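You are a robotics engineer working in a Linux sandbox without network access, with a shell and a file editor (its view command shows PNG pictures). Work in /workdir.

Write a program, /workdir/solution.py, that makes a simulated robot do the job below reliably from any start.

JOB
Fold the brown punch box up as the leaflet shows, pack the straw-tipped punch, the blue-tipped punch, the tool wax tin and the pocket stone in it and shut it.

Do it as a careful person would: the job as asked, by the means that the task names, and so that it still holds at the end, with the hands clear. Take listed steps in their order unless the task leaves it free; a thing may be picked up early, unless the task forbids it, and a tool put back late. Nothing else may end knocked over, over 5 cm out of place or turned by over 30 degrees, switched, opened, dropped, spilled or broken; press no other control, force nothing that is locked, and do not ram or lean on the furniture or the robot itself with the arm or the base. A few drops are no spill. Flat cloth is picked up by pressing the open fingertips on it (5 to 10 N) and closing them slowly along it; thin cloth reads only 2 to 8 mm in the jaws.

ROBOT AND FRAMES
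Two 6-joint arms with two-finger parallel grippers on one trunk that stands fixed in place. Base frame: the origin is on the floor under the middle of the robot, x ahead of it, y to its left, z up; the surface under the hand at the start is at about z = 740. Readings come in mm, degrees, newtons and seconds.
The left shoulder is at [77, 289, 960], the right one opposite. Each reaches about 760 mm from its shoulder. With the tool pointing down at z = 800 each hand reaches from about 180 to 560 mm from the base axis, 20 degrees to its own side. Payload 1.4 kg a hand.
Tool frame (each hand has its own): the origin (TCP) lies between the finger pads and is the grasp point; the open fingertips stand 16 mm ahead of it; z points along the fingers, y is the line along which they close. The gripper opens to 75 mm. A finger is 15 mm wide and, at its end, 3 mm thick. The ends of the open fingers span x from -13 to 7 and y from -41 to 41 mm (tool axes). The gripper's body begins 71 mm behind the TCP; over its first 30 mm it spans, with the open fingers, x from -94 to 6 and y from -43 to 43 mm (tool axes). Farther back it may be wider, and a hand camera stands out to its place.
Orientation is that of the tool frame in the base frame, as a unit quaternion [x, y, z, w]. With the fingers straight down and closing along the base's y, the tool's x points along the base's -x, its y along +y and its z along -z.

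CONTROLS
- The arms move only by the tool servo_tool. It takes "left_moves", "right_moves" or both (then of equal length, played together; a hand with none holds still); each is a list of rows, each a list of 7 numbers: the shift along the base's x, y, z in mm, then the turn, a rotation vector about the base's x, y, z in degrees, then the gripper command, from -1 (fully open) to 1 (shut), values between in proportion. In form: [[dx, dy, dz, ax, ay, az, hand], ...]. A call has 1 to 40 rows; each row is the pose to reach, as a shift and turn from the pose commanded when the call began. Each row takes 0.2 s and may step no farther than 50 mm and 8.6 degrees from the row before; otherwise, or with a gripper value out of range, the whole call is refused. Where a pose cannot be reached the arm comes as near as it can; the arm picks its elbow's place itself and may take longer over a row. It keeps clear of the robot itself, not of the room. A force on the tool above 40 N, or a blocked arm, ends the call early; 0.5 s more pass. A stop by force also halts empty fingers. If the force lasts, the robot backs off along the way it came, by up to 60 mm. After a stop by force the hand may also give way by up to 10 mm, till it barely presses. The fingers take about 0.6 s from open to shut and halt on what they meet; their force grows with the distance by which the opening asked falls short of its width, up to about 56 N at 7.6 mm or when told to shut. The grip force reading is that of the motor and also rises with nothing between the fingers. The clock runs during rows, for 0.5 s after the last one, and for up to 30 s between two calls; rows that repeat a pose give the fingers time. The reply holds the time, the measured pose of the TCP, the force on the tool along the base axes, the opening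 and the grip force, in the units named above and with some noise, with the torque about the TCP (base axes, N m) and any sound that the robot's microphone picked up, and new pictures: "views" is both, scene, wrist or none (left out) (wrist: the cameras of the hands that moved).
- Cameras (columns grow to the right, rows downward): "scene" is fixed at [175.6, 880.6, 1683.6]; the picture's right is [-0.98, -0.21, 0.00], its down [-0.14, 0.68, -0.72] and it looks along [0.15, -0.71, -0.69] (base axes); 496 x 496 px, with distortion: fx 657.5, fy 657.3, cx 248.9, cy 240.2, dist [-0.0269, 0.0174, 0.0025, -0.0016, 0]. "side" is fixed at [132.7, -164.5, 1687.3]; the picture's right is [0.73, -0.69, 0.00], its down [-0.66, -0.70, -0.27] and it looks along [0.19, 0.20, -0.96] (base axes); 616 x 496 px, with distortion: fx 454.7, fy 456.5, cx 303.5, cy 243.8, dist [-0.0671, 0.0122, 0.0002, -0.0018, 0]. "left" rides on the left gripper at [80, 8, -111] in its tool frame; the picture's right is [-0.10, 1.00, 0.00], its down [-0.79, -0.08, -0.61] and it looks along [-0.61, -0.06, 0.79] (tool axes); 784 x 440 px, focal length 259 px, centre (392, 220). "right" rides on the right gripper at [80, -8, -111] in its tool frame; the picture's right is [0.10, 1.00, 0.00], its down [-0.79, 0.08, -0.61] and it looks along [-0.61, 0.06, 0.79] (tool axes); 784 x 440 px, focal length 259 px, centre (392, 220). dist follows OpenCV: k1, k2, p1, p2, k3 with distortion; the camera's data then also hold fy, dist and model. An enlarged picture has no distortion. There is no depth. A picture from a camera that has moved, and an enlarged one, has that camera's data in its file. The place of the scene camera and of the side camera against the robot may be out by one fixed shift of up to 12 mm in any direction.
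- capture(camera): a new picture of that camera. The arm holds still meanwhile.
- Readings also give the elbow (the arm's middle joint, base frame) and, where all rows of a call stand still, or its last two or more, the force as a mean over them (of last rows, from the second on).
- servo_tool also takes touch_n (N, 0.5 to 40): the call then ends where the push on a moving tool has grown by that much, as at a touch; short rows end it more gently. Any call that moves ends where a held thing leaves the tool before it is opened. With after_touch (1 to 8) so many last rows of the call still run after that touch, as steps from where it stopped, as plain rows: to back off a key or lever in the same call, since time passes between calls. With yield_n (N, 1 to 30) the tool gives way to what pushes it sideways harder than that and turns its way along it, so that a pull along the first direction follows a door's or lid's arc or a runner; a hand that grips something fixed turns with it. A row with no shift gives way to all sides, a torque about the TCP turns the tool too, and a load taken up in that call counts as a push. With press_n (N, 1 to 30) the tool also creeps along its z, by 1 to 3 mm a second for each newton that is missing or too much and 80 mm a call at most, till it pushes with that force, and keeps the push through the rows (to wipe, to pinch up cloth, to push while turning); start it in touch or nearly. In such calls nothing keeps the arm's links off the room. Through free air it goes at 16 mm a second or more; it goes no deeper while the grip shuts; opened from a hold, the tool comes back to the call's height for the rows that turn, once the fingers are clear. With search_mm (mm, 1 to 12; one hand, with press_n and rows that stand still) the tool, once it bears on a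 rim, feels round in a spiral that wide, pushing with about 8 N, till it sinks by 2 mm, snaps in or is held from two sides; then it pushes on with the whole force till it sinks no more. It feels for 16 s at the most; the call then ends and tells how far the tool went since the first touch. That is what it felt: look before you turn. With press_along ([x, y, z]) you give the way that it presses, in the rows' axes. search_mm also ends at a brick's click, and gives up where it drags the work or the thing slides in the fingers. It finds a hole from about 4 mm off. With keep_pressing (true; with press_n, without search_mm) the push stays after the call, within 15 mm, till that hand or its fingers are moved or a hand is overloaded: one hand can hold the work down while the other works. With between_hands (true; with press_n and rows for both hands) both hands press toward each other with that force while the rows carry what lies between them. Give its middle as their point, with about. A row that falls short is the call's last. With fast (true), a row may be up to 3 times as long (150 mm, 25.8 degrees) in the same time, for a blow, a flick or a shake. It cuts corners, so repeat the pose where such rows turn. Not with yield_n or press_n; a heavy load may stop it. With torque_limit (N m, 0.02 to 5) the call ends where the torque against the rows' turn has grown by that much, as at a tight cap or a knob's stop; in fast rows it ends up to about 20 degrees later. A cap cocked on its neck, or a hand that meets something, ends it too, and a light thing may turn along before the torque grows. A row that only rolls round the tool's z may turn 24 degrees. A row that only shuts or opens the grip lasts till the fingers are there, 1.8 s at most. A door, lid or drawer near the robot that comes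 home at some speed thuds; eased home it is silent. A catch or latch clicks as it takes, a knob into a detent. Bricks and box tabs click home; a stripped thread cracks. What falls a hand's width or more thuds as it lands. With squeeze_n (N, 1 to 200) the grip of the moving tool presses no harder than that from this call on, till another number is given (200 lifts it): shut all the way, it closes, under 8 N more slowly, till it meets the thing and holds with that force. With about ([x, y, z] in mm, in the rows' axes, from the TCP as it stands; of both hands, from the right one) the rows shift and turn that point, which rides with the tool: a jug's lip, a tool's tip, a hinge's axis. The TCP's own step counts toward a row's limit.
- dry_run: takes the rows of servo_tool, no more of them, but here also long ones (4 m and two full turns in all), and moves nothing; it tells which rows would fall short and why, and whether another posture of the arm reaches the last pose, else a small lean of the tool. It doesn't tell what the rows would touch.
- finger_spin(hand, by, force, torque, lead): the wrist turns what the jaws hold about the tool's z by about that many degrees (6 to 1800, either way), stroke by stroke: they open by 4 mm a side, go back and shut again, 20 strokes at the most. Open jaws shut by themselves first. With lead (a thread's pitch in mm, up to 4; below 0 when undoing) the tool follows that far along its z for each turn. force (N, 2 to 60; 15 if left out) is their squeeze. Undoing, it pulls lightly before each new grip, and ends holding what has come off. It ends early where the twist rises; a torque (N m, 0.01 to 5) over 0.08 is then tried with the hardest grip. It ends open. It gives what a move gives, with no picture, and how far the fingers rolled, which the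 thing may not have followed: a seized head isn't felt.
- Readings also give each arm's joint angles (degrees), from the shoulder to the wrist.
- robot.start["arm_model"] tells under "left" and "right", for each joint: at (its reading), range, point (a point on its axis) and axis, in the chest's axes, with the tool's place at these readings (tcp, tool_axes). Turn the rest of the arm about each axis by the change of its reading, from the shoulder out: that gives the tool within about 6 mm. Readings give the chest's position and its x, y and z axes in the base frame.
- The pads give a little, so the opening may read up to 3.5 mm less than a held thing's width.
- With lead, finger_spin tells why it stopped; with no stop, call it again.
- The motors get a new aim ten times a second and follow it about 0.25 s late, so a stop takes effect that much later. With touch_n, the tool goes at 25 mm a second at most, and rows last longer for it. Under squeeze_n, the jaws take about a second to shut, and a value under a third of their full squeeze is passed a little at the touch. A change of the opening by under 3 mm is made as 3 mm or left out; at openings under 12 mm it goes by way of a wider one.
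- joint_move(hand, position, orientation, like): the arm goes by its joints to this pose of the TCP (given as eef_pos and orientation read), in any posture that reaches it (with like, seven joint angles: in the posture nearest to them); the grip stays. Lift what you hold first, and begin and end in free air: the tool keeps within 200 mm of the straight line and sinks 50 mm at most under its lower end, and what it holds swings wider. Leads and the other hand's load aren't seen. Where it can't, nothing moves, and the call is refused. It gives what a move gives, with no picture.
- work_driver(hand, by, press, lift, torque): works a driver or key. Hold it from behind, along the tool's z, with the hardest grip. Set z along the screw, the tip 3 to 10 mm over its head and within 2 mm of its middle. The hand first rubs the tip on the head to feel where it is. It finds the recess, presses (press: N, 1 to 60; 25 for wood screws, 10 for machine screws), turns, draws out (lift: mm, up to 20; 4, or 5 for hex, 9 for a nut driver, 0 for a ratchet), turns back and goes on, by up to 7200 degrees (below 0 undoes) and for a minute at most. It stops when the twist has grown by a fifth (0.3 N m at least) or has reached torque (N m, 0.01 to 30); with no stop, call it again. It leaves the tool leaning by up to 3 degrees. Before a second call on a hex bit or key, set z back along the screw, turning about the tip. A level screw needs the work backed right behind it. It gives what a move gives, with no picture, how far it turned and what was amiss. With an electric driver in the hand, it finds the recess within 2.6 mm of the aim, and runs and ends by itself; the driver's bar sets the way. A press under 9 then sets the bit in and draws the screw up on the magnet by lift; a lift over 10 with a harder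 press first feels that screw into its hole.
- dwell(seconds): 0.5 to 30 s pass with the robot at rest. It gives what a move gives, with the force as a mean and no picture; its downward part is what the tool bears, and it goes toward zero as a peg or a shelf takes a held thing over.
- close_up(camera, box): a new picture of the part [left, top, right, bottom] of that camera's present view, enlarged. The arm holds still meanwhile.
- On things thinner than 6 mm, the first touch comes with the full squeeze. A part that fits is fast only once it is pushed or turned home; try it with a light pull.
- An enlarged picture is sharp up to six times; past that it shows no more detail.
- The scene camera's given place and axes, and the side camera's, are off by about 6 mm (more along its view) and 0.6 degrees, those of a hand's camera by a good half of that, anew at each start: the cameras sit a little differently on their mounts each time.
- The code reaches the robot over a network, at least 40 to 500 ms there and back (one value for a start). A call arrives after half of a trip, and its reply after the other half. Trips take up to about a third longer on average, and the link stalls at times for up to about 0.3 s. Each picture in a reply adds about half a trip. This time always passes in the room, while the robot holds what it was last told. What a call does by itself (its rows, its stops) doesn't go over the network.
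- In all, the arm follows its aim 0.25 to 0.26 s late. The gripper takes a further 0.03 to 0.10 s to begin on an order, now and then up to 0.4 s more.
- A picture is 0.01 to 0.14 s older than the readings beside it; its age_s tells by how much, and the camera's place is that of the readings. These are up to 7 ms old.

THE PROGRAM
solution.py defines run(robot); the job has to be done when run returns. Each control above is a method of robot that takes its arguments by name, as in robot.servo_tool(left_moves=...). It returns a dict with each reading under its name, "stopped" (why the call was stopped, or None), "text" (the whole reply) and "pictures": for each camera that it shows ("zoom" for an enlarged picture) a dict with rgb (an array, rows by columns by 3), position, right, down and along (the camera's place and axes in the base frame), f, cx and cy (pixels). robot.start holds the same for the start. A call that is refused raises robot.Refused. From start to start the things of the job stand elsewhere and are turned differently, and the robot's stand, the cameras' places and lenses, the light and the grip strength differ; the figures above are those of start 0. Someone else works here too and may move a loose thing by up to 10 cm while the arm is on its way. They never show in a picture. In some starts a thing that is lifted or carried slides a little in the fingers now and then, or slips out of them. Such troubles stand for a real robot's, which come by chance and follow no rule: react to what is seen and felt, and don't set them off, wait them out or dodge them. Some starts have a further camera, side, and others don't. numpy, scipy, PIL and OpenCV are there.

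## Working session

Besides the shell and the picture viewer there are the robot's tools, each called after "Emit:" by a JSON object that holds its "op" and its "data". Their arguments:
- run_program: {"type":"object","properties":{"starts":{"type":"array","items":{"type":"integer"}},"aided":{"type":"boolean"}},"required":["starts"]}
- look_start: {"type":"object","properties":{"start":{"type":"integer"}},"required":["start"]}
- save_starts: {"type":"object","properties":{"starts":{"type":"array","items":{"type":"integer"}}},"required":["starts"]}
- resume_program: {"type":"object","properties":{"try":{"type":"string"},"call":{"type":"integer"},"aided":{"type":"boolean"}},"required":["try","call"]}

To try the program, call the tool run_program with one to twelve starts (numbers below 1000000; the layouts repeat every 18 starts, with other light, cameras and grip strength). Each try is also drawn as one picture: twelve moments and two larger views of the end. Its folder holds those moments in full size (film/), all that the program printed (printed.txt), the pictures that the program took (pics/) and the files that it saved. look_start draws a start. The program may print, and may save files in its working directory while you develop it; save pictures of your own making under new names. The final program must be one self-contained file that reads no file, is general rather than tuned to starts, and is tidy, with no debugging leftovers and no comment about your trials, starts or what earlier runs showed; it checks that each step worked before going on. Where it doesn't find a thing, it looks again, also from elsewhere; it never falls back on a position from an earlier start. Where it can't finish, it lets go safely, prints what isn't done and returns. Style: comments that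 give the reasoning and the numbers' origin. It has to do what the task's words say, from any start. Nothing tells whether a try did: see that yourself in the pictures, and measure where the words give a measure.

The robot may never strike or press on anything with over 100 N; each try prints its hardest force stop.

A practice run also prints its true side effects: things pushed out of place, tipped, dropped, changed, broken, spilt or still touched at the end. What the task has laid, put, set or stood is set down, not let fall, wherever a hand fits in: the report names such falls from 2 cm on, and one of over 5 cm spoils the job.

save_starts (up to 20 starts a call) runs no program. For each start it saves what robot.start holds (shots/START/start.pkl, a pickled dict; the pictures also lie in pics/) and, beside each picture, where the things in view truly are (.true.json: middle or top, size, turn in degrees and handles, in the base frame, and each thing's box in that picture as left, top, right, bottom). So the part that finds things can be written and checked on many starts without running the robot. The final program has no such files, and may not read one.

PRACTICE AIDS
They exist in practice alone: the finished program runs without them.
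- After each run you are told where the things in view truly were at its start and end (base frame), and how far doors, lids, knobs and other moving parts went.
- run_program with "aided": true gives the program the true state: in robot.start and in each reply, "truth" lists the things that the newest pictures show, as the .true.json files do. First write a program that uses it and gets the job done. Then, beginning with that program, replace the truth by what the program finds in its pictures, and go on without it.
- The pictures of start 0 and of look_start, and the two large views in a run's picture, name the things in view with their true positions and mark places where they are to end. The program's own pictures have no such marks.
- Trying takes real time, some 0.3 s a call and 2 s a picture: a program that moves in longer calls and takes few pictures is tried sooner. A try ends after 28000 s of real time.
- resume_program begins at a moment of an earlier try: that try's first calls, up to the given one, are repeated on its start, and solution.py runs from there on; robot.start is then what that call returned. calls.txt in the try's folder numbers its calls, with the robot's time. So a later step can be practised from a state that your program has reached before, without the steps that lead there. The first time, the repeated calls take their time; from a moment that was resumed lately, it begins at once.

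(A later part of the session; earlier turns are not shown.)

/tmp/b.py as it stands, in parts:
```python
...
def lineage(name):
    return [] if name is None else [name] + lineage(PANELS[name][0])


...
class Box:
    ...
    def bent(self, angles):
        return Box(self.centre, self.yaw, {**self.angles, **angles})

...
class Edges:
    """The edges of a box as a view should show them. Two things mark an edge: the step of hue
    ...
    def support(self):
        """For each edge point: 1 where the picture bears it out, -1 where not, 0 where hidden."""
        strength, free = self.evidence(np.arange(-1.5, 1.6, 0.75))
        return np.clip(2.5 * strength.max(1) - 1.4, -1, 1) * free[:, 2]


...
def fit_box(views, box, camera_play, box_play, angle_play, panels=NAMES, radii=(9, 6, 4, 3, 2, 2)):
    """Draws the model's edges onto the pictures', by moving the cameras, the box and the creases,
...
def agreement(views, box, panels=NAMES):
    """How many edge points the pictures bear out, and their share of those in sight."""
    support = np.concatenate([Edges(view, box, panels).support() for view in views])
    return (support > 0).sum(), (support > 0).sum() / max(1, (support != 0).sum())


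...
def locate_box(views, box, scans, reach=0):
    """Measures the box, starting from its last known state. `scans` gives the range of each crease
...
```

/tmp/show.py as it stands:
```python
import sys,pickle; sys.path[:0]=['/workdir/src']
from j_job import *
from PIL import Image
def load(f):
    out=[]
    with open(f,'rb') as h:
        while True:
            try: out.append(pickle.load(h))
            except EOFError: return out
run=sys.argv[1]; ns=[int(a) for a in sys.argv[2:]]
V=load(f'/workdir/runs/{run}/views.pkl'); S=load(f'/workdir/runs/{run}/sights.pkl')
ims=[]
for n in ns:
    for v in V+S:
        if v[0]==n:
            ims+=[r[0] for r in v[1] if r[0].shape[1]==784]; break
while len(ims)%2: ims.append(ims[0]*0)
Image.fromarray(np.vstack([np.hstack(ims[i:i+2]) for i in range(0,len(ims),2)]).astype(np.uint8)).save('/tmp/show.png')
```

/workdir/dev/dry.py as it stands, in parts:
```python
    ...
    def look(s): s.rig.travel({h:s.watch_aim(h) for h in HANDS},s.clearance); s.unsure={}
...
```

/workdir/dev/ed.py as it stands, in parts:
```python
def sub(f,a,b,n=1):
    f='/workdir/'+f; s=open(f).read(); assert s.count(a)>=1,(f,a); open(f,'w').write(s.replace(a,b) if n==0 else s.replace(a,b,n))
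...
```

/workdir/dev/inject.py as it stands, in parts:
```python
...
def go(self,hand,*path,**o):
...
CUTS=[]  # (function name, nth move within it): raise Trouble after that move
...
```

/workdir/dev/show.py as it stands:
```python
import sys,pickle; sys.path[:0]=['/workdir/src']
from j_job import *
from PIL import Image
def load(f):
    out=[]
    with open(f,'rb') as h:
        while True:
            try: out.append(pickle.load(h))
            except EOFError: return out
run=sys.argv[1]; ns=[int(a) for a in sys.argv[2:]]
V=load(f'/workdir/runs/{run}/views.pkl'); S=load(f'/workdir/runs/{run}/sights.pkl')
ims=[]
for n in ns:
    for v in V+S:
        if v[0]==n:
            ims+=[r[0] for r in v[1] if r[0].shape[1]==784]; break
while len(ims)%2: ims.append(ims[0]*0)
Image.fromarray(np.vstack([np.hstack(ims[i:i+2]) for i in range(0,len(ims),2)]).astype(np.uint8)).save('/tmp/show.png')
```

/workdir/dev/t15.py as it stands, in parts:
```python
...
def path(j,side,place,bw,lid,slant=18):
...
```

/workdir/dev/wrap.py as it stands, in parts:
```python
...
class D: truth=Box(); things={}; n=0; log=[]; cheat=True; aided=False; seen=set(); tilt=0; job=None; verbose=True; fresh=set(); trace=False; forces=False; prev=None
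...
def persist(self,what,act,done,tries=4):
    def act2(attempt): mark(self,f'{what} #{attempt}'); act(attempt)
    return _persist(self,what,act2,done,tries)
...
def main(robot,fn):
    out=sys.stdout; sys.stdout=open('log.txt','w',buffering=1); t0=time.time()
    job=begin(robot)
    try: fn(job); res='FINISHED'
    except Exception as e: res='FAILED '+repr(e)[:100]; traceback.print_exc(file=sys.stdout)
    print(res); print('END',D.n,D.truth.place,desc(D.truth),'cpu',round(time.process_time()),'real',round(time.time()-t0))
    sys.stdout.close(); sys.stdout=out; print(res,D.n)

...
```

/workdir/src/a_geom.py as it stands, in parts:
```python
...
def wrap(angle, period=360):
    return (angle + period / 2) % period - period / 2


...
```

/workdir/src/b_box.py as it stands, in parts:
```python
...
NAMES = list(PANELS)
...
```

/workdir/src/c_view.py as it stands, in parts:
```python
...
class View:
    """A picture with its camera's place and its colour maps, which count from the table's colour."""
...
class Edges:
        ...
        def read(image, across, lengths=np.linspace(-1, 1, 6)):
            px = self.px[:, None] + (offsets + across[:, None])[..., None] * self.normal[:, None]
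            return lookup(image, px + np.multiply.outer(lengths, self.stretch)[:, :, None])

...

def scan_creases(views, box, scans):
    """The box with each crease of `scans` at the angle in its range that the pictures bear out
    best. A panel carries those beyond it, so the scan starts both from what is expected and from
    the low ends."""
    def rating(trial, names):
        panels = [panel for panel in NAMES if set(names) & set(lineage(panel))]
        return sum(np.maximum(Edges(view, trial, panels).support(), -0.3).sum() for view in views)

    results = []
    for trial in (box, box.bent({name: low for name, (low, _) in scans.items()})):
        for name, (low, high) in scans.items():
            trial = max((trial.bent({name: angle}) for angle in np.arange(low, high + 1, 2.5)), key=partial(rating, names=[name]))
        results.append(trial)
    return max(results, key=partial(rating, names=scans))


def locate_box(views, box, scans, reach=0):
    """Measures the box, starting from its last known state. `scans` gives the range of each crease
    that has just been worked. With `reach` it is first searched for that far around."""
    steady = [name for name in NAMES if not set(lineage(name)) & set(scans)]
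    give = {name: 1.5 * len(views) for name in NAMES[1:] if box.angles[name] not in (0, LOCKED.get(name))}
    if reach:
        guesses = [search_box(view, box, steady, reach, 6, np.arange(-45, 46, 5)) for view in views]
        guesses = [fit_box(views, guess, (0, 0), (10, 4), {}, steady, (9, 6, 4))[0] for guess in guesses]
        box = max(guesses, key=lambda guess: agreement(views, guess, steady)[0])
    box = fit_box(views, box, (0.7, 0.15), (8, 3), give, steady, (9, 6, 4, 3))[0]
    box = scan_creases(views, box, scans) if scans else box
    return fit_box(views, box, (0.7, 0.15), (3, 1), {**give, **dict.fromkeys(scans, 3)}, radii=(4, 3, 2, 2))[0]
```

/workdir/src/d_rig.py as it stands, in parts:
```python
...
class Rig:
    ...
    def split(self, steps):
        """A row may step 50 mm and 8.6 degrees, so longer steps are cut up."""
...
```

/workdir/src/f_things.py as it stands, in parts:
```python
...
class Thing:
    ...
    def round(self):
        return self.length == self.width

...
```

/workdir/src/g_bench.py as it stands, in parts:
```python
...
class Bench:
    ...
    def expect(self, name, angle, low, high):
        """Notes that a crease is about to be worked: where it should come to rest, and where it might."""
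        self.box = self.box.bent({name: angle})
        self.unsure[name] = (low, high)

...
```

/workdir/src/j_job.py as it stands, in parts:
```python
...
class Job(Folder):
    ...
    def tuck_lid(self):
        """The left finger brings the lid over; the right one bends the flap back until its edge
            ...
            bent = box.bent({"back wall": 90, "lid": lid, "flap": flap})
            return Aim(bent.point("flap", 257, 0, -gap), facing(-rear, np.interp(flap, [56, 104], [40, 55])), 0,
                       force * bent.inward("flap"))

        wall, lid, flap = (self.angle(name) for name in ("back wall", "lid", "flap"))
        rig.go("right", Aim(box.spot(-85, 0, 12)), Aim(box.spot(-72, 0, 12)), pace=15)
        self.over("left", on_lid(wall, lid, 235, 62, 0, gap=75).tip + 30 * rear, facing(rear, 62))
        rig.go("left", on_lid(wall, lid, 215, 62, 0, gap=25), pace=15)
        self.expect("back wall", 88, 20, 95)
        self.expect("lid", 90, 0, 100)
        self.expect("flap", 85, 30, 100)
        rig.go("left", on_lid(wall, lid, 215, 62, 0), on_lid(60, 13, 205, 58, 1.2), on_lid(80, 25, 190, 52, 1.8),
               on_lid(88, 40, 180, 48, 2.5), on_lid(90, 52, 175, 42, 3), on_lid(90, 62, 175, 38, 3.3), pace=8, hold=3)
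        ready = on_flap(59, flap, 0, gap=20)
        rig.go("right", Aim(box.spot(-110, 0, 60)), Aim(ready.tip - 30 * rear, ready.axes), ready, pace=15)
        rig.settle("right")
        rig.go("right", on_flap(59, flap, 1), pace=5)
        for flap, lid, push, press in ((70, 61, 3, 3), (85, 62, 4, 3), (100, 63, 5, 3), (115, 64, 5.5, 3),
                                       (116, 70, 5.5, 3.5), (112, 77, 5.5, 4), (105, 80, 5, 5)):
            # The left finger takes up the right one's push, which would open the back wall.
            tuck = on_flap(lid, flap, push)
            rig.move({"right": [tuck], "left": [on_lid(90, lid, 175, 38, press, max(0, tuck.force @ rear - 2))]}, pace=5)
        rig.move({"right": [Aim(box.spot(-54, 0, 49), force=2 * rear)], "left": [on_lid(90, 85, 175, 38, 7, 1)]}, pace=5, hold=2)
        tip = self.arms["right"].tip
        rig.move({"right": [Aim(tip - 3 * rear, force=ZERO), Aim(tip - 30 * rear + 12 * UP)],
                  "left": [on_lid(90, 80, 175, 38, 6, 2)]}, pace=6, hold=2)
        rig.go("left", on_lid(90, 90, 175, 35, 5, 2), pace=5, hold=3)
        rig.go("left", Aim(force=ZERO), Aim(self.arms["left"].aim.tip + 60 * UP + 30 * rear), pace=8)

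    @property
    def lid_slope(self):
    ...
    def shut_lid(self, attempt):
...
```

```bash
cd /workdir; ls runs | tail -5; cat runs/099*/log.txt; cat solution.py; python3 - <<'E'
import sys,pickle; sys.path[:0]=['/workdir/src']
from j_job import *
import glob
def load(f):
    out=[]
    with open(f,'rb') as h:
        while True:
            try: out.append(pickle.load(h))
            except EOFError: return out
for v in load(glob.glob('runs/099*/views.pkl')[0]): print(v[0],v[5],len(v[1]),v[3])
E
```

```text
095_start48
096_start48
097_start48
098_start48
099_start48
NO EXACT STATE /workdir/dev/state2/1011.1_403.4_406.0.pkl
MARK shutting the lid #0 call 570 t 1012.3
MARK moving the box #0 call 571 t 1013.3
  575 pinch/glance ok n181 0.80 d[-4.5  2.8 -0.2] 
  586 persist/look ok n662 0.83 d[-6.   0.2 -0.3] 
  588 tuck_lid/glance ok n180 0.85 d[-5.1  4.3 -0.6] 
shutting the lid: CUT ('tuck_lid', 3); trying again
  599 persist/look ok n425 0.59 d[-5.4  2.7  0. ] bw=48+37 l=27+62 f=57+2
again
  609 f/look FAIL n218 0.30 d[-5.4 18.7 -1. ] bw=51+34 l=47+43 f=43+15
  609 f/look FAIL n216 0.30 R d[-5.4 18.7 -1. ] bw=51+34 l=47+43 f=43+15
  613 f/look FAIL n99 0.19 d[-5.4 18.7 -1. ] bw=51+34 l=47+43 f=43+15
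  613 f/look FAIL n97 0.19 R d[-5.4 18.7 -1. ] bw=51+34 l=47+43 f=43+15
  618 f/look FAIL n300 0.34 d[-5.4 18.7 -1. ] bw=51+34 l=47+43 f=43+15
  618 f/look ok n484 0.59 R d[-3.3  2.  -0.5] bw=51+37 l=47+45 f=43+13
FINISHED
END 618 [390. -68.  90.] fw=90 wt=80 iw=99 bw=51 l=47 f=43 ls=90 lfe=90 lbe=89 lw=88 rs=90 rfe=90 rbe=89 rw=88 cpu 8 real 69
import sys; sys.path[:0]=['/workdir/dev']
from inject import *
D.cheat=False
CUTS+=[('tuck_lid',3),('tuck_lid',10)]
def f(job):
    job.persist("shutting the lid", job.shut_lid, lambda: job.lid_slope>172)
    print('again'); job.shut_lid(1); job.look()
def run(robot): main(robot,f)
575 pinch/glance 1 {}
586 persist/look 2 {}
588 tuck_lid/glance 1 {}
599 persist/look 2 {'back wall': (20, 95), 'lid': (0, 100), 'flap': (30, 100)}
609 f/look 2 {'lid': (70, 100)}
609 f/look 2 {'lid': (70, 100)}
613 f/look 2 {'lid': (70, 100)}
613 f/look 2 {'lid': (70, 100)}
618 f/look 2 {'lid': (70, 100)}
618 f/look 2 {'lid': (70, 100)}
```

```bash
cd /workdir; python3 dev/show.py 099_start48 599 609; cat dev/t11.py | head -50; ls dev
```

```text
from t1 import *
from j_job import *
import flat
class FR:
    def __init__(s,st): s.start=st
for s in range(18):
    S=pickle.load(open(f'shots/{s}/start.pkl','rb')); T=truth(s); job=Job(FR(S)); R,t=flat.boxpose(T); job.box=Box(t,heading(R[:,0])); TT={t['name']:t for t in T}
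    for th in job.things: th.centre=np.array(TT[th.name]['centre'])-TABLE_TOP; th.yaw=TT[th.name]['yaw']
    job.off_table=~((TABLE_GRID[...,0]>260)&(TABLE_GRID[...,1]>-375)&(TABLE_GRID[...,1]<(305 if s==5 else 350))&(TABLE_GRID[...,0]<(607 if s==6 else 640)))
    o=f'{s} legs {len(job.drag_route())-1}'; t0=time.time()
    for th in sorted(job.things,key=lambda t:-t.centre[0]):
        hand='left' if th.centre[1]>0 else 'right'
        if not touches(job.in_use(),th.footprint()): o+=f' | {th.name[:3]} stays'
        else:
          try:
            a,e,p=job.choose_grasp(th,hand,job.parking_places(th,hand)); o+=f' | {th.name[:3]} {np.degrees(np.arccos(-a[2,2])):.0f} {p[0]:.0f},{p[1]:.0f},{heading(e[:,1])-90:.0f}'; th.centre=p; th.yaw=heading(e[:,1])-90
          except Trouble as e: o+=f' | {th.name[:3]} NO {len(job.parking_places(th,hand))}'
    job.box=Box().placed(*FOR_PACKING); o+=' ||'
    for th in job.things:
        try: a,e,p=job.choose_grasp(th,'left' if th.centre[1]>0 else 'right',[(job.box.spot(*th.berth,3),job.box.yaw+90)]); o+=f' {np.degrees(np.arccos(-a[2,2])):.0f},{wrap(heading(e[:,1])-90):.0f}'
        except Trouble: o+=' NO'
    print(o,round(time.time()-t0,1))
__pycache__
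blank.png
build.py
c1.py
c2.py
dry.py
ed.py
f1.py
fallback_082.py
fallback_094.py
flat.py
geom.py
inject.py
k1.py
k2.py
k3.py
k4.py
kin.py
last.sh
lg.sh
lib0.py
lib1.py
lib2.py
m1.png
m2.png
mont.py
pr.sh
r1.py
r2.py
r3.py
r4.py
reach.py
show.py
snap.sh
snaps
st2.py
st3.py
st4.py
state
state2
summ.py
t1.py
t10.py
t11.py
t12.py
t13.py
t14.py
t15.py
t2.py
t20.py
t21.py
t22.py
t23.py
t3.py
t4.py
t4b.py
t5.py
t6.py
t7.py
t8.py
t9.py
top.py
util.py
vw.py
wrap.pyTraceback (most recent call last):
  File "/workdir/dev/show.py", line 11, in <module>
    V=load(f'/workdir/runs/{run}/views.pkl'); S=load(f'/workdir/runs/{run}/sights.pkl')
                                                ~~~~^^^^^^^^^^^^^^^^^^^^^^^^^^^^^^^^^^^
  File "/workdir/dev/show.py", line 6, in load
    with open(f,'rb') as h:
         ~~~~^^^^^^^^
FileNotFoundError: [Errno 2] No such file or directory: '/workdir/runs/099_start48/sights.pkl'
```

View /tmp/show.png

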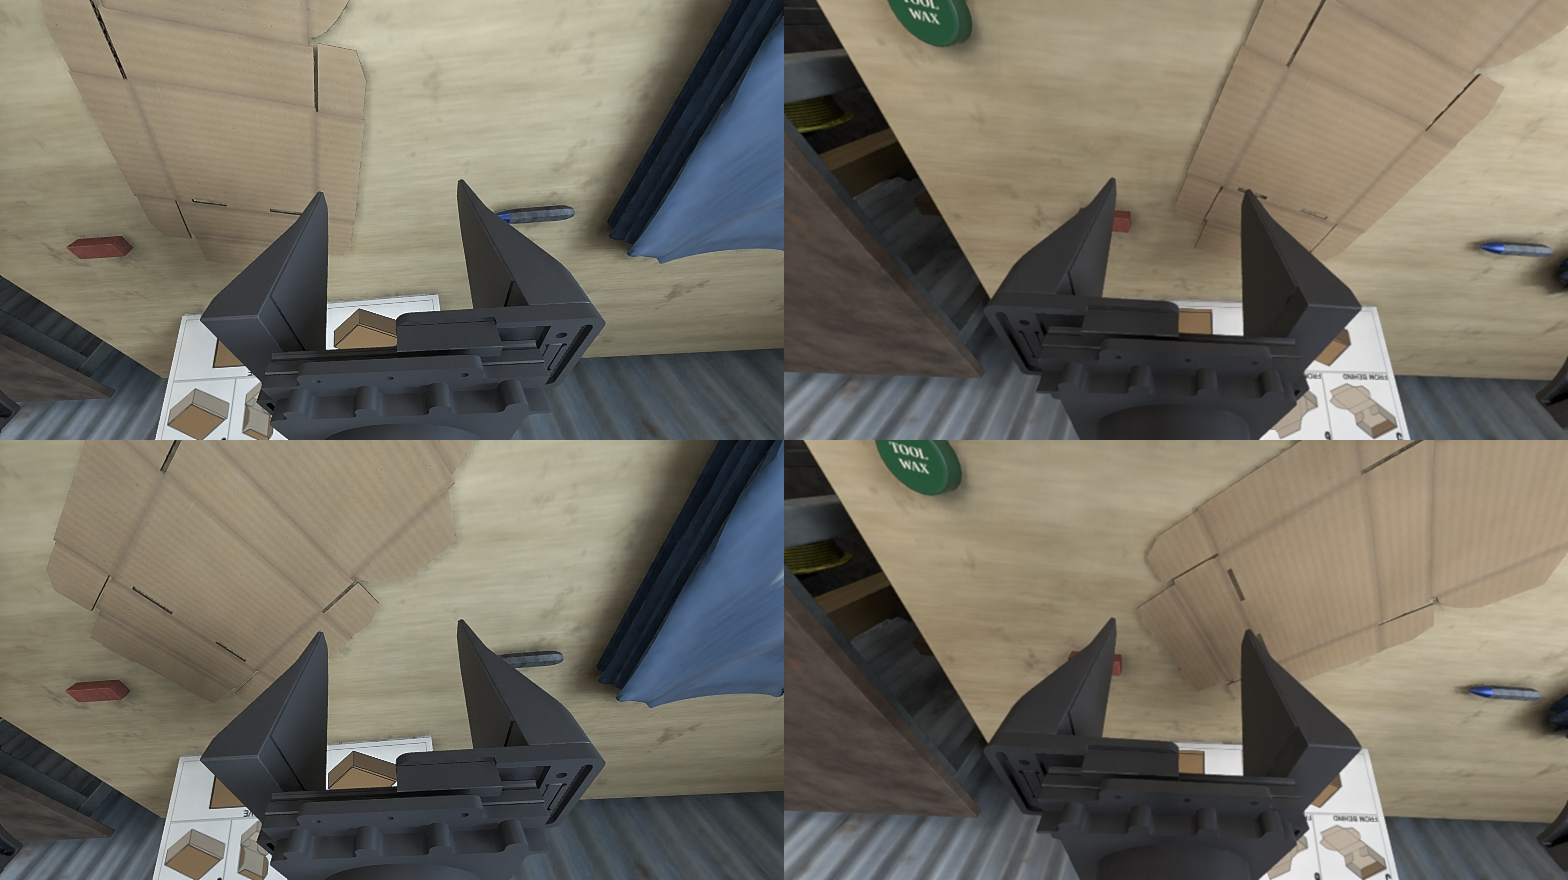

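```bash
cd /workdir; sed -i 's|^def load(f):|import os\ndef load(f):\n    if not os.path.exists(f): return []|' dev/show.py; python3 dev/show.py 099_start48 599 609
```

```text
(no output)
```

View /tmp/show.png

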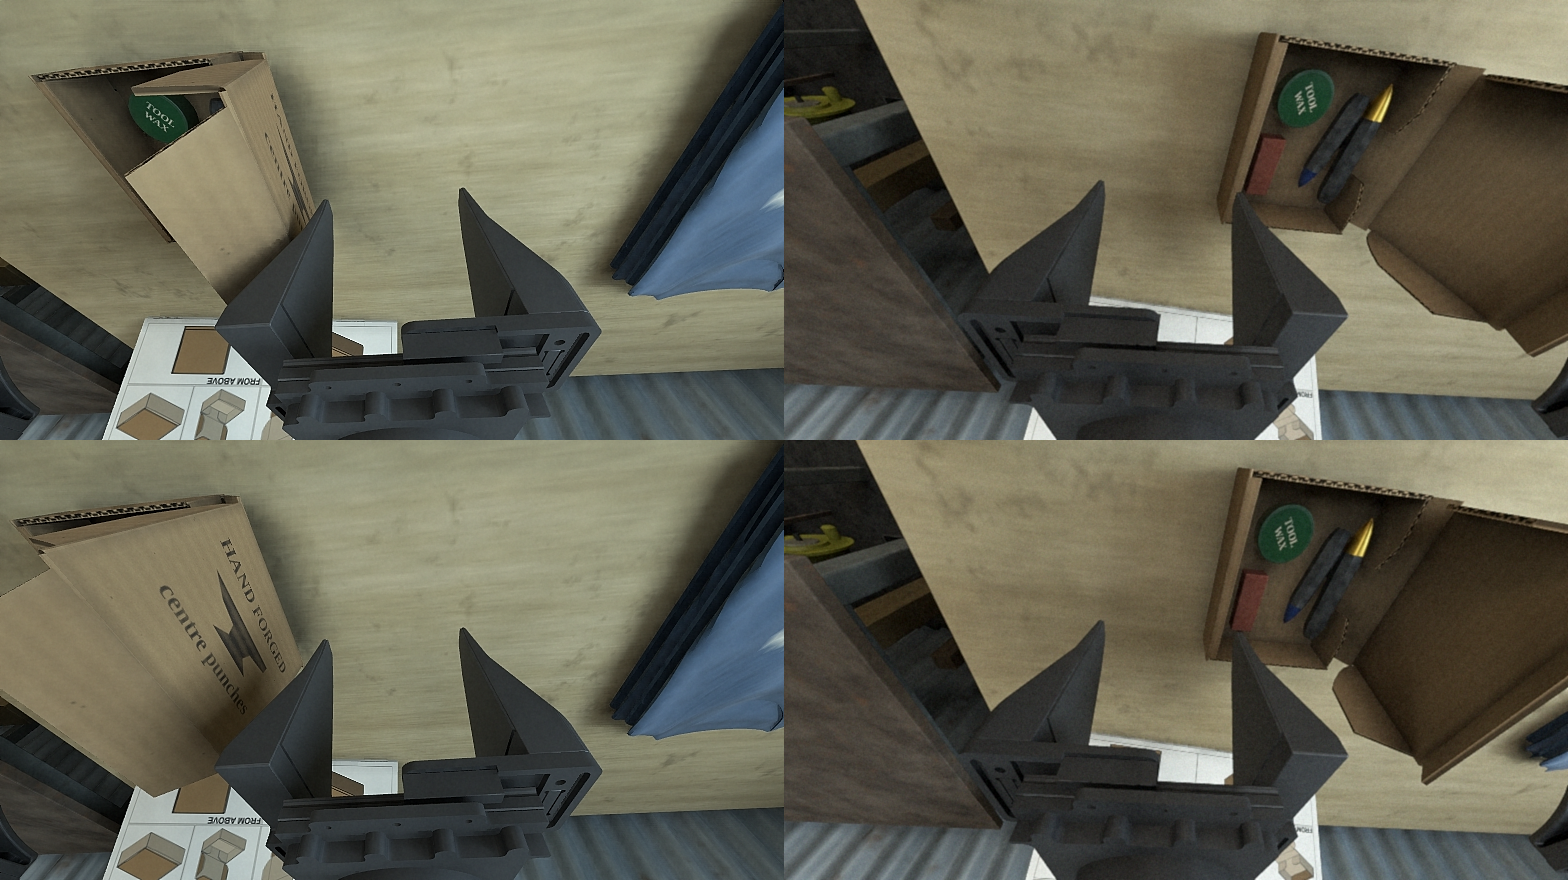

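```bash
cd /workdir; nproc; cat > dev/t30.py <<'E'
import sys,pickle,glob,time; sys.path[:0]=['/workdir/src']
from j_job import *
import c_view
np.set_printoptions(suppress=True,precision=1,linewidth=200)
def load(f):
    out=[]
    with open(f,'rb') as h:
        while True:
            try: out.append(pickle.load(h))
            except EOFError: return out
def mk(raw):
    V=[]
    for rgb,place,axes,table in raw:
        v=View(dict(rgb=rgb,position=place+TABLE_TOP,right=axes[:,0],down=axes[:,1],along=axes[:,2],f=F[0],cx=392,cy=220),table); V.append(v)
    return V
F=[259]
def short(n): return ''.join(w[0] for w in n.split())
E
grep -n "View(" dev/t2[0-3].py dev/t1[2-5].py | head; python3 - <<'E'
import pickle,glob,json
for s in (0,1,2,3):
    S=pickle.load(open(f'/workdir/shots/{s}/start.pkl','rb')); print({k:(p['f'],p['cx'],p['cy']) for k,p in S['pictures'].items()})
E
```

```text
2
{'scene': (657.5, 248.9, 240.2), 'right': (258.9, 392.0, 220.0), 'left': (258.9, 392.0, 220.0), 'side': (454.7, 303.5, 243.8)}
{'scene': (544.6, 248.9, 240.2), 'right': (258.9, 392.0, 220.0), 'left': (258.9, 392.0, 220.0), 'side': (573.6, 303.5, 243.8)}
{'scene': (535.7, 248.9, 240.2), 'right': (258.9, 392.0, 220.0), 'left': (258.9, 392.0, 220.0), 'side': (479.0, 303.5, 243.8)}
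{'scene': (496.3, 248.9, 240.2), 'right': (258.9, 392.0, 220.0), 'left': (258.9, 392.0, 220.0), 'side': (413.8, 303.5, 243.8)}
```

```bash
cd /workdir; sed -i 's/F=\[259\]/F=[258.9]/' dev/t30.py; cat > dev/t31.py <<'E'
from t30 import *
import copy
cases=[]
for f in sorted(glob.glob('/workdir/runs/09[4-9]*/views.pkl')):
    for n,raw,before,unsure,truth,who in load(f):
        if len(unsure)>1 and len(raw)==2:
            a=truth.angles
            if a['front wall']>85 and a['wall top']+a['inner wall']>172: before=before.bent(LOCKED); unsure={k:v for k,v in unsure.items() if k not in LOCKED}
            if len(unsure)>1: cases.append((f.split('/')[-2],n,raw,before,unsure,truth))
        elif '099' in f and n>600 and not any(c[1]==n and '099' in c[0] for c in cases):
            cases.append((f.split('/')[-2],n,raw,before.bent({'back wall':88,'lid':90,'flap':85}),{'back wall':(20,95),'lid':(0,100),'flap':(30,100)},truth))
pickle.dump(cases,open('/tmp/cases.pkl','wb')); print(len(cases))
import collections; print(collections.Counter(tuple(c[4]) for c in cases))
E
cd dev; python3 t31.py; cat > t32.py <<'E'
from t30 import *
cases=pickle.load(open('/tmp/cases.pkl','rb')); pat=sys.argv[1] if len(sys.argv)>1 else ''
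for run,n,raw,before,unsure,truth in cases:
    if pat and not set(pat.split(','))<=set(unsure): continue
    V=mk(raw); t0=time.time(); b=locate_box(V,before,unsure); cnt,sh=agreement(V,b)
    err={k:b.angles[k]-truth.angles[k] for k in unsure}
    if 'wall top' in err: err['inner wall']+=err.pop('wall top')
    if max(map(abs,err.values()))>(0 if len(sys.argv)>2 else 7): print(run,n,cnt,f'{sh:.2f}',' '.join(f'{short(k)}={truth.angles[k]:.0f}{e:+.0f}' for k,e in err.items()),f'{time.time()-t0:.1f}s')
E
time python3 t32.py ''
```

```text
102
Counter({('back wall', 'lid', 'flap'): 16, ('left side', 'left front ear', 'left back ear'): 12, ('right side', 'right front ear', 'right back ear'): 11, ('right side', 'right back ear', 'left side', 'left back ear'): 11, ('right side', 'right front ear', 'left side', 'left front ear'): 11, ('left side', 'right side'): 11, ('back wall', 'lid'): 11, ('back wall', 'flap'): 11, ('front wall', 'wall top', 'inner wall'): 8})
094_start45 646 755 0.97 bw=87+1 l=94-6 f=86-21 1.6s
094_start46 621 673 0.83 bw=87+1 l=96-9 f=84-14 1.5s
094_start47 166 503 0.95 rs=93-2 rfe=-39-10 rbe=-39+2 1.0s
094_start47 209 570 0.93 ls=93-0 lfe=-37-8 lbe=-37-0 1.2s
094_start47 613 720 0.95 bw=87+3 l=96-10 f=84-16 1.4s
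094_start48 609 695 0.93 bw=87+1 l=96-9 f=84-18 1.3s
094_start49 631 674 0.97 bw=87+2 l=96-9 f=84-18 1.7s
094_start50 610 700 0.96 bw=87+1 l=96-9 f=84-21 1.2s
094_start51 563 703 0.96 bw=87+3 l=96-10 f=84-16 1.6s
094_start52 610 688 0.90 bw=87+4 l=96-10 f=84-15 1.9s
094_start53 633 697 0.92 bw=87+0 l=96-8 f=84-19 1.9s
094_start55 667 667 0.93 bw=87+1 l=96-9 f=84-20 1.7s
095_start48 748 596 0.96 bw=89+2 l=80-0 f=95-30 1.7s
096_start48 977 688 0.93 bw=87+3 l=96-10 f=84-15 1.5s
097_start48 355 551 0.73 fw=52+7 iw=1-8 1.1s
098_start48 333 576 0.82 fw=50+9 iw=1-11 1.1s
098_start48 369 546 0.83 fw=52-16 iw=1+4 1.2s
099_start48 599 425 0.59 bw=48+37 l=27+62 f=57+2 1.3s
099_start48 609 369 0.63 bw=51+38 l=47-44 f=43+33 1.3s
099_start48 613 122 0.39 bw=51+34 l=47-38 f=43-13 1.3s
099_start48 618 480 0.58 bw=51+33 l=47+49 f=43+1 1.4s
real	1m58.860s
user	1m58.793s
sys	0m0.224s
```

```bash
cd /workdir/dev; cat > t33.py <<'E'
from t30 import *
cases=pickle.load(open('/tmp/cases.pkl','rb'))
for run,n,raw,before,unsure,truth in cases:
    if '099' not in run and not ('start46' in run and len(unsure)==3 and 'lid' in unsure): continue
    V=mk(raw); steady=[name for name in NAMES if not set(lineage(name)) & set(unsure)]
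    box=fit_box(V,before,(0.7,.15),(8,3),{},steady,(9,6,4,3))[0]
    print(run,n,wrap(box.place-truth.place),{k:round(truth.angles[k]) for k in unsure})
    def rate(b,panels): return sum(np.maximum(Edges(v,b,panels).support(),-0.3).sum() for v in V)
    print(' own bw',[(a,round(rate(box.bent({'back wall':a,'lid':30}),['back wall']))) for a in range(30,96,4)])
    t=box.bent({k:truth.angles[k] for k in unsure}); P=[p for p in NAMES if 'back wall' in lineage(p)]
    print(' truth rating',round(rate(t,P)),'shut',round(rate(box.bent({'back wall':88,'lid':87.5,'flap':85}),P)),agreement(V,t))
    t0=time.time(); G=np.array([[rate(box.bent({'back wall':a,'lid':l,'flap':50}),P) for l in np.arange(0,101,5)] for a in np.arange(30,96,5)])
    i=np.dstack(np.unravel_index(np.argsort(-G.ravel()),G.shape))[0][:4]; print(' grid',[(30+5*a,5*l,round(G[a,l])) for a,l in i],round(time.time()-t0,1))
E
python3 t33.py
```

```text
094_start46 621 [-4.2 -0.1  0.3] {'back wall': 87, 'lid': 96, 'flap': 84}
 own bw [(30, -4), (34, -4), (38, -4), (42, -14), (46, -14), (50, -11), (54, -11), (58, 0), (62, 0), (66, 0), (70, 2), (74, 47), (78, 47), (82, 59), (86, 63), (90, 62), (94, 69)]
 truth rating 177 shut 307 (np.int64(544), np.float64(0.784992784992785))
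 grid [(np.int64(90), np.int64(85), 257), (np.int64(85), np.int64(90), 243), (np.int64(90), np.int64(90), 204), (np.int64(85), np.int64(95), 193)] 1.9
099_start48 599 [-5.5  2.6  0. ] {'back wall': 48, 'lid': 27, 'flap': 57}
 own bw [(30, 9), (34, 13), (38, 15), (42, 6), (46, 49), (50, 42), (54, 38), (58, 7), (62, 5), (66, 4), (70, 3), (74, -6), (78, -6), (82, 0), (86, 1), (90, 1), (94, 4)]
 truth rating 101 shut 61 (np.int64(477), np.float64(0.8295652173913044))
 grid [(np.int64(50), np.int64(30), 91), (np.int64(50), np.int64(25), 87), (np.int64(50), np.int64(35), 69), (np.int64(45), np.int64(35), 68)] 2.2
099_start48 609 [-4.5 11.7 -0.5] {'back wall': 51, 'lid': 47, 'flap': 43}
 own bw [(30, -3), (34, -2), (38, -12), (42, -13), (46, -13), (50, -8), (54, -8), (58, 5), (62, 5), (66, 5), (70, 14), (74, 54), (78, 50), (82, 54), (86, 54), (90, 51), (94, 52)]
 truth rating -35 shut 23 (np.int64(195), np.float64(0.37213740458015265))
 grid [(np.int64(75), np.int64(20), 81), (np.int64(90), np.int64(90), 72), (np.int64(65), np.int64(35), 69), (np.int64(85), np.int64(5), 67)] 1.9
099_start48 613 [-6.3 15.5  0.4] {'back wall': 51, 'lid': 47, 'flap': 43}
 own bw [(30, -2), (34, -11), (38, -11), (42, -11), (46, -11), (50, -2), (54, -2), (58, -2), (62, 0), (66, -13), (70, -9), (74, -8), (78, -7), (82, -8), (86, -10), (90, -13), (94, -13)]
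 truth rating -33 shut -8 (np.int64(42), np.float64(0.16030534351145037))
 grid [(np.int64(65), np.int64(40), 44), (np.int64(65), np.int64(35), 43), (np.int64(60), np.int64(45), 34), (np.int64(75), np.int64(20), 33)] 1.5
099_start48 618 [-3.3  2.3 -0.6] {'back wall': 51, 'lid': 47, 'flap': 43}
 own bw [(30, -1), (34, 0), (38, -1), (42, 1), (46, 13), (50, 14), (54, 14), (58, 24), (62, 63), (66, 59), (70, 59), (74, 57), (78, 52), (82, 52), (86, 49), (90, 51), (94, 48)]
 truth rating 168 shut 54 (np.int64(583), np.float64(0.8153846153846154))
 grid [(np.int64(55), np.int64(45), 179), (np.int64(50), np.int64(50), 169), (np.int64(65), np.int64(30), 142), (np.int64(70), np.int64(20), 138)] 3.2
```

```bash
cd /workdir; cat dev/ed.py; python3 - <<'E'
import re
p='/workdir/src/c_view.py'; s=open(p).read()
a=s.index('def scan_creases'); b=s.index('def locate_box')
s=s[:a]+'''def scan_creases(views, box, scans):
    """The box with each crease of `scans` at the angle in its range that the pictures bear out
    best. A panel carries those beyond it, so a wrong angle further out can mislead the scan. It
    therefore starts from what is expected, from the low ends, and from a coarse scan of the first
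    two creases together."""
    def rating(trial, names):
        panels = [panel for panel in NAMES if set(names) & set(lineage(panel))]
        return sum(np.maximum(Edges(view, trial, panels).support(), -0.3).sum() for view in views)

    def best(start, names, step):
        grid = product(*(np.arange(scans[name][0], scans[name][1] + 1, step) for name in names))
        return max((start.bent(dict(zip(names, angles))) for angles in grid), key=partial(rating, names=names))

    results = []
    for trial in (box, box.bent({name: low for name, (low, _) in scans.items()}), best(box, list(scans)[:2], 5)):
        for name in scans:
            trial = best(trial, [name], 2.5)
        results.append(trial)
    return max(results, key=partial(rating, names=scans))


'''+s[b:]
open(p,'w').write(s)
E
cd dev; time python3 t32.py ''
```

```text
def sub(f,a,b,n=1):
    f='/workdir/'+f; s=open(f).read(); assert s.count(a)>=1,(f,a); open(f,'w').write(s.replace(a,b) if n==0 else s.replace(a,b,n))
def swap(f,start,end,new):
    """replace from the text `start` up to (not including) the text `end` (None: end of file)"""
    f='/workdir/'+f; s=open(f).read(); a=s.index(start); b=len(s) if end is None else s.index(end,a+1); open(f,'w').write(s[:a]+new+s[b:])
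094_start45 646 702 0.97 bw=87+3 l=94-8 f=86-19 6.0s
094_start46 621 674 0.86 bw=87+2 l=96-9 f=84-1 5.8s
094_start47 166 503 0.95 rs=93-2 rfe=-39-10 rbe=-39+2 3.7s
094_start47 209 570 0.93 ls=93-0 lfe=-37-8 lbe=-37-0 4.1s
094_start47 613 720 0.95 bw=87+4 l=96-11 f=84-16 5.8s
094_start48 609 708 0.92 bw=87+4 l=96-10 f=84-15 5.7s
094_start49 631 680 0.98 bw=87+3 l=96-10 f=84-16 5.3s
094_start50 610 693 0.95 bw=87+3 l=96-10 f=84-17 4.9s
094_start51 563 702 0.96 bw=87+4 l=96-11 f=84-16 4.6s
094_start52 610 688 0.90 bw=87+4 l=96-10 f=84-15 4.3s
094_start53 633 670 0.94 bw=87+3 l=96-10 f=84-15 5.3s
094_start55 667 683 0.93 bw=87+3 l=96-10 f=84-16 4.3s
095_start48 748 603 0.96 bw=89+1 l=80-0 f=95-32 4.9s
096_start48 977 689 0.93 bw=87+3 l=96-10 f=84-15 3.1s
099_start48 599 464 0.86 bw=48+1 l=27+3 f=57+23 3.2s
099_start48 609 399 0.67 bw=51+25 l=47-28 f=43+30 3.3s
099_start48 613 112 0.41 bw=51+14 l=47-7 f=43+20 2.9s
099_start48 618 693 0.82 bw=51+14 l=47-18 f=43+29 3.4s
real	5m20.667s
user	5m20.469s
sys	0m0.332s
```

```bash
cd /workdir/dev; cat > t34.py <<'E'
from t30 import *
cases=pickle.load(open('/tmp/cases.pkl','rb'))
for run,n,raw,before,unsure,truth in cases:
    if set(unsure)!={'back wall','lid','flap'}: continue
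    unsure={'back wall':(30,95),'lid':(0,100),'flap':(30,70)}; o=''
    for bw,l in ((88,88),(50,40)):
      for reach in (0,130)[:1+('099' in run)]:
        V=mk(raw); b=locate_box(V,before.bent({'back wall':bw,'lid':l,'flap':55}),unsure,reach); cnt,sh=agreement(V,b)
        o+=f' | {cnt} {sh:.2f} '+' '.join(f'{b.angles[k]:.0f}' for k in unsure)+f' d{wrap(b.place-truth.place)[1]:.0f}'
    print(run,n,' '.join(f'{truth.angles[k]:.0f}' for k in unsure),o)
E
time python3 t34.py
```

```text
094_start45 646 87 94 86  | 695 0.97 89 87 66 d-2 | 755 0.97 88 88 65 d-3
094_start46 621 87 96 84  | 673 0.83 89 87 70 d-1 | 677 0.83 89 87 70 d-1
094_start47 613 87 96 84  | 722 0.95 91 85 68 d5 | 722 0.95 91 85 69 d5
094_start48 609 87 96 84  | 693 0.92 90 86 66 d0 | 696 0.94 88 87 64 d0
094_start49 631 87 96 84  | 683 0.97 91 85 68 d1 | 682 0.97 91 85 68 d1
094_start50 610 87 96 84  | 691 0.96 90 86 65 d-4 | 697 0.95 90 86 66 d-4
094_start51 563 87 96 84  | 700 0.96 90 86 66 d-1 | 702 0.95 91 85 69 d-1
094_start52 610 87 96 84  | 687 0.91 91 85 69 d1 | 690 0.91 91 86 69 d2
094_start53 633 87 96 84  | 696 0.92 88 87 67 d-6 | 706 0.92 89 87 68 d-5
094_start55 667 87 96 84  | 678 0.94 90 86 66 d2 | 673 0.93 88 87 64 d2
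095_start48 748 89 80 95  | 603 0.96 90 80 63 d1 | 603 0.96 90 81 63 d1
096_start48 977 87 96 84  | 689 0.93 91 86 69 d1 | 689 0.93 91 86 69 d1
099_start48 599 48 27 57  | 473 0.87 50 28 32 d3 | 471 0.87 50 28 33 d3 | 499 0.86 49 27 35 d2 | 499 0.86 49 27 35 d2
099_start48 609 51 47 43  | 375 0.64 75 20 70 d12 | 375 0.64 75 20 70 d11 | 277 0.54 70 30 69 d26 | 378 0.69 41 55 38 d-9
099_start48 613 51 47 43  | 112 0.41 65 40 63 d16 | 79 0.24 85 0 30 d132 | 113 0.41 66 42 56 d23 | 239 0.90 52 47 35 d1
099_start48 618 51 47 43  | 656 0.83 53 47 51 d2 | 656 0.83 53 47 51 d2 | 500 0.58 83 16 66 d22 | 683 0.83 53 47 51 d2
real	3m5.039s
user	3m4.817s
sys	0m1.115s
```

```bash
cd /workdir; python3 - <<'E'
import sys; sys.path[:0]=['dev']
from ed import *
sub('src/j_job.py','''        self.expect("back wall", 88, 20, 95)
        self.expect("lid", 90, 0, 100)
        self.expect("flap", 85, 30, 100)
''','''        # Until the flap is inside, the lid springs open again as soon as it is let go.
        self.expect("back wall", 50, 30, 95)
        self.expect("lid", 40, 0, 100)
        self.expect("flap", 55, 30, 70)
''')
sub('src/j_job.py','''+ 60 * UP + 30 * rear), pace=8)
''','''+ 60 * UP + 30 * rear), pace=8)
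        self.box = self.box.bent({"back wall": 88, "lid": 88})
''')
E
cat > solution.py <<'E'
import sys; sys.path[:0]=['/workdir/dev']
from inject import *
D.cheat=False
CUTS+=[('tuck_lid',3),('tuck_lid',9),('tuck_lid',13)]
def f(job):
    job.persist("shutting the lid", job.shut_lid, lambda: job.lid_slope>172, 5)
    print('again'); job.shut_lid(1); job.look()
def run(robot): main(robot,f)
E
grep -n MARK runs/094_start48/log.txt | tail -3; tail -3 runs/094_start48/calls.txt
```

```text
95:MARK packing the pocket stone #0 call 539 t 970.3
102:MARK shutting the lid #0 call 567 t 1011.1
103:MARK moving the box #0 call 568 t 1012.2
607 1085.0 s servo_tool
608 1085.1 s capture
609 1085.2 s capture
```

Emit:
{"op": "resume_program", "data": {"try": "094_start48", "call": 567, "aided": true}}

```text
start 48: the program ran to its end; ended at 1239 s after 117 calls; force stops 0; side effects: none; picture: runs/100_start48/film.png
truly, at the start (base frame, mm): brown punch box middle [435.0, 44.0, 741.0], turned -120.0 degrees; straw-tipped punch middle [377.0, 244.0, 749.0], turned -98.0 degrees; brown punch box inside top [437.0, 44.0, 743.0], turned -120.0 degrees; blue-tipped punch middle [513.0, 215.0, 748.0], turned -127.0 degrees; tool wax tin middle [560.0, -234.0, 749.0], turned -25.0 degrees; pocket stone middle [476.0, -237.0, 748.0], turned 93.0 degrees; brown punch box inner wall middle [316.0, 114.0, 741.0], turned to 0.0 degrees (shut 90.0, open 0.0); brown punch box wall top middle [338.0, 101.0, 741.0], turned to -0.0 degrees (shut 90.0, open 0.0); brown punch box front wall middle [360.0, 88.0, 741.0], turned to -0.0 degrees (shut 90.0, open 0.0); brown punch box left front ear middle [408.0, 175.0, 741.0], turned to -0.0 degrees (shut 90.0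, open 0.0); brown punch box right front ear middle [308.0, 4.0, 741.0], turned to -0.0 degrees (shut 90.0, open 0.0); brown punch box left side middle [485.0, 130.0, 741.0], turned to -0.0 degrees (shut 90.0, open 0.0); brown punch box right side middle [386.0, -41.0, 741.0], turned to -0.0 degrees (shut 90.0, open 0.0); brown punch box back wall middle [510.0, 1.0, 741.0], turned to -0.0 degrees (shut 90.0, open 0.0); brown punch box left back ear middle [560.0, 87.0, 741.0], turned to 0.0 degrees (shut 90.0, open 0.0); brown punch box right back ear middle [460.0, -84.0, 741.0], turned to 0.0 degrees (shut 90.0, open 0.0)
truly, at the end (base frame, mm): brown punch box middle [392.0, -65.0, 741.0], turned -1.0 degrees; straw-tipped punch middle [394.0, -15.0, 752.0], turned 179.0 degrees; brown punch box inside top [392.0, -63.0, 743.0], turned -1.0 degrees; blue-tipped punch middle [393.0, -38.0, 751.0], turned -11.0 degrees; tool wax tin middle [354.0, -80.0, 752.0], turned 34.0 degrees; pocket stone middle [419.0, -93.0, 751.0], turned -180.0 degrees; brown punch box lid flap middle [392.0, -124.0, 819.0], turned to 44.6 degrees (shut 90.0, open 0.0); brown punch box wall top middle [392.0, -126.0, 787.0], turned to 80.4 degrees (shut 90.0, open 0.0); brown punch box front wall middle [392.0, -129.0, 764.0], turned to 89.4 degrees (shut 90.0, open 0.0); brown punch box inner wall middle [392.0, -122.0, 765.0], turned to 98.5 degrees (shut 90.0, open 0.0); brown punch box left front ear middle [344.0, -126.0, 764.0], turned to 89.6 degrees (shut 90.0, open 0.0); brown punch box lid middle [393.0, -53.0, 806.0], turned to 75.2 degrees (shut 90.0, open 0.0); brown punch box right lid wing middle [465.0, -62.0, 792.0], turned to 88.2 degrees (shut 90.0, open 0.0);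 brown punch box left lid wing middle [320.0, -60.0, 792.0], turned to 88.2 degrees (shut 90.0, open 0.0); brown punch box back wall middle [393.0, 1.0, 764.0], turned to 84.9 degrees (shut 90.0, open 0.0); brown punch box left side middle [316.0, -64.0, 764.0], turned to 90.5 degrees (shut 90.0, open 0.0)
truly, parts that move: brown punch box inner wall turns from 90 (shut) to 0 (open) degrees: 0 at the start, 0 to 99.9 on the way, 98.5 at the end; brown punch box wall top turns from 90 (shut) to 0 (open) degrees: -0 at the start, -0 to 81 on the way, 80.4 at the end; brown punch box front wall turns from 90 (shut) to 0 (open) degrees: -0 at the start, -0 to 90 on the way, 89.4 at the end; brown punch box left front ear turns from 90 (shut) to 0 (open) degrees: -0 at the start, -0 to 89.6 on the way, 89.6 at the end; brown punch box right front ear turns from 90 (shut) to 0 (open) degrees: -0 at the start, -0 to -0 on the way, -0 at the end; brown punch box left side turns from 90 (shut) to 0 (open) degrees: -0 at the start, -0 to 90.5 on the way, 90.5 at the end; brown punch box right side turns from 90 (shut) to 0 (open) degrees: -0 at the start, -0 to 90.5 on the way, 90.5 at the end; brown punch box back wall turns from 90 (shut) to 0 (open) degrees: -0 at the start, -0 to 90.5 on the way, 84.9 at the end
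FINISHED 687
```

```bash
cd /workdir; cat runs/100_start48/log.txt
```

```text
NO EXACT STATE /workdir/dev/state2/1012.3_402.5_406.9.pkl
MARK shutting the lid #0 call 573 t 1012.3
MARK moving the box #0 call 574 t 1013.3
  578 pinch/glance ok n180 0.79 d[-4.7  3.1 -0.1] 
  589 persist/look ok n677 0.85 d[-4.9  0.7 -0.5] 
  592 tuck_lid/glance ok n169 0.84 d[-4.   2.9 -0.9] 
shutting the lid: CUT ('tuck_lid', 3); trying again
  604 persist/look ok n592 0.78 d[-4.   1.5 -0.3] bw=47-3 l=27+4 f=57+11
MARK shutting the lid #1 call 605 t 1073.9
  607 tuck_lid/glance ok n174 0.72 d[-3.7  2.4 -0.9] f=57+11
shutting the lid: CUT ('tuck_lid', 9); trying again
  625 persist/look ok n569 0.76 d[-2.2  1.7 -0.3] bw=50+1 l=38+2 f=57-2
MARK shutting the lid #2 call 626 t 1116.9
  628 tuck_lid/glance ok n178 0.68 d[-0.3  1.6 -0.6] 
shutting the lid: CUT ('tuck_lid', 13); trying again
  651 persist/look ok n622 0.80 d[-1.7  1.5 -0.1] bw=51+1 l=44+0 f=64+4
MARK shutting the lid #3 call 652 t 1166.7
  655 tuck_lid/glance ok n175 0.65 d[-0.5  1.5 -0.2] f=64+4
  678 persist/look FAIL n257 0.35 d[-1.5  9.5 -0.2] bw=51+37 l=48+40 f=61-6
  678 persist/look ok n396 0.55 R d[-5.  12.  -0.5] bw=51+42 l=48+35 f=61-7 rbe=90-5
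again
  687 f/look FAIL n163 0.24 d[-5.  19.  -0.5] bw=85+9 l=75+15 f=45+9 rbe=90-5
  687 f/look ok n500 0.77 R d[-3.3 -0.2 -0.1] l=75-1 f=45+8 rbe=90-6
FINISHED
END 687 [392. -65.  89.] fw=89 wt=80 iw=98 bw=85 l=75 f=45 ls=90 lfe=90 lbe=89 lw=88 rs=90 rfe=90 rbe=90 rw=88 cpu 33 real 323
```

View /workdir/runs/100_start48/film.png

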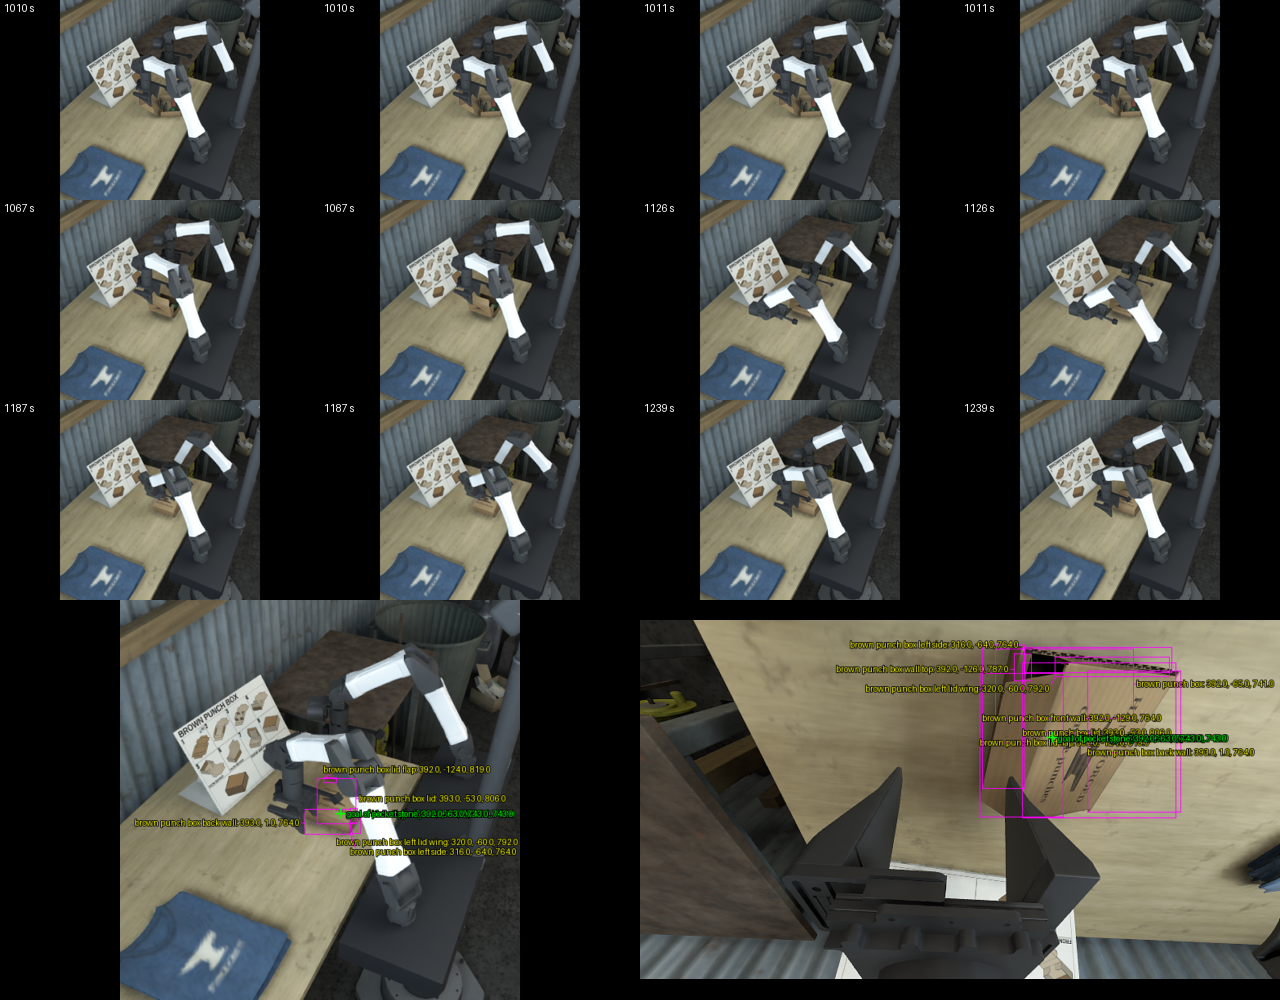

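```bash
cd /workdir; grep -h 'look ok' runs/094*/log.txt | awk '{print $5}' | sort -n | awk '{a[NR]=$1} END{print NR, a[1],a[2],a[3],a[5],a[10],a[20],a[int(NR/2)]}'; grep -h 'look ok' runs/094*/log.txt | sort -k5 -n | head -8; cat > solution.py <<'E'
import sys; sys.path[:0]=['/workdir/dev']
from inject import *
D.cheat=False; D.trace='right'
def f(job):
    job.tuck_lid()
def run(robot): main(robot,f)
E
grep -n -A2 -B2 '1166.7' runs/100_start48/calls.txt
```

```text
218 0.67 0.67 0.69 0.70 0.72 0.75 0.87
  374 persist/look ok n498 0.67 d[-2.5  0.3 -0.1] f=-4+4 lw=89+5
  403 persist/look ok n465 0.67 d[-3.5 -0.6 -0.5] f=-6+6 rw=90+2
  399 persist/look ok n502 0.69 d[-10.5  -4.9  -1.1] f=-5+5 rw=90+3
  598 persist/look ok n566 0.69 d[-2.   0.   0.3] l=9+5 f=57+5
  483 persist/look ok n526 0.70 d[ 6.6 -1.4 -0.6] bw=35-2 f=57-3
  440 persist/look ok n502 0.71 d[ 1.9 -5.3 -0.3] f=-5+5 rw=89-2
  466 persist/look ok n495 0.71 d[ 6.3  1.1 -0.1] f=-4+4
  485 persist/look ok n485 0.71 d[-1.7  0.2  0.1] f=57+7
647-647 1160.9 s capture
648-648 1161.0 s capture
649:649 1166.7 s dwell
650-650 1170.5 s servo_tool
651-651 1171.5 s servo_tool
```

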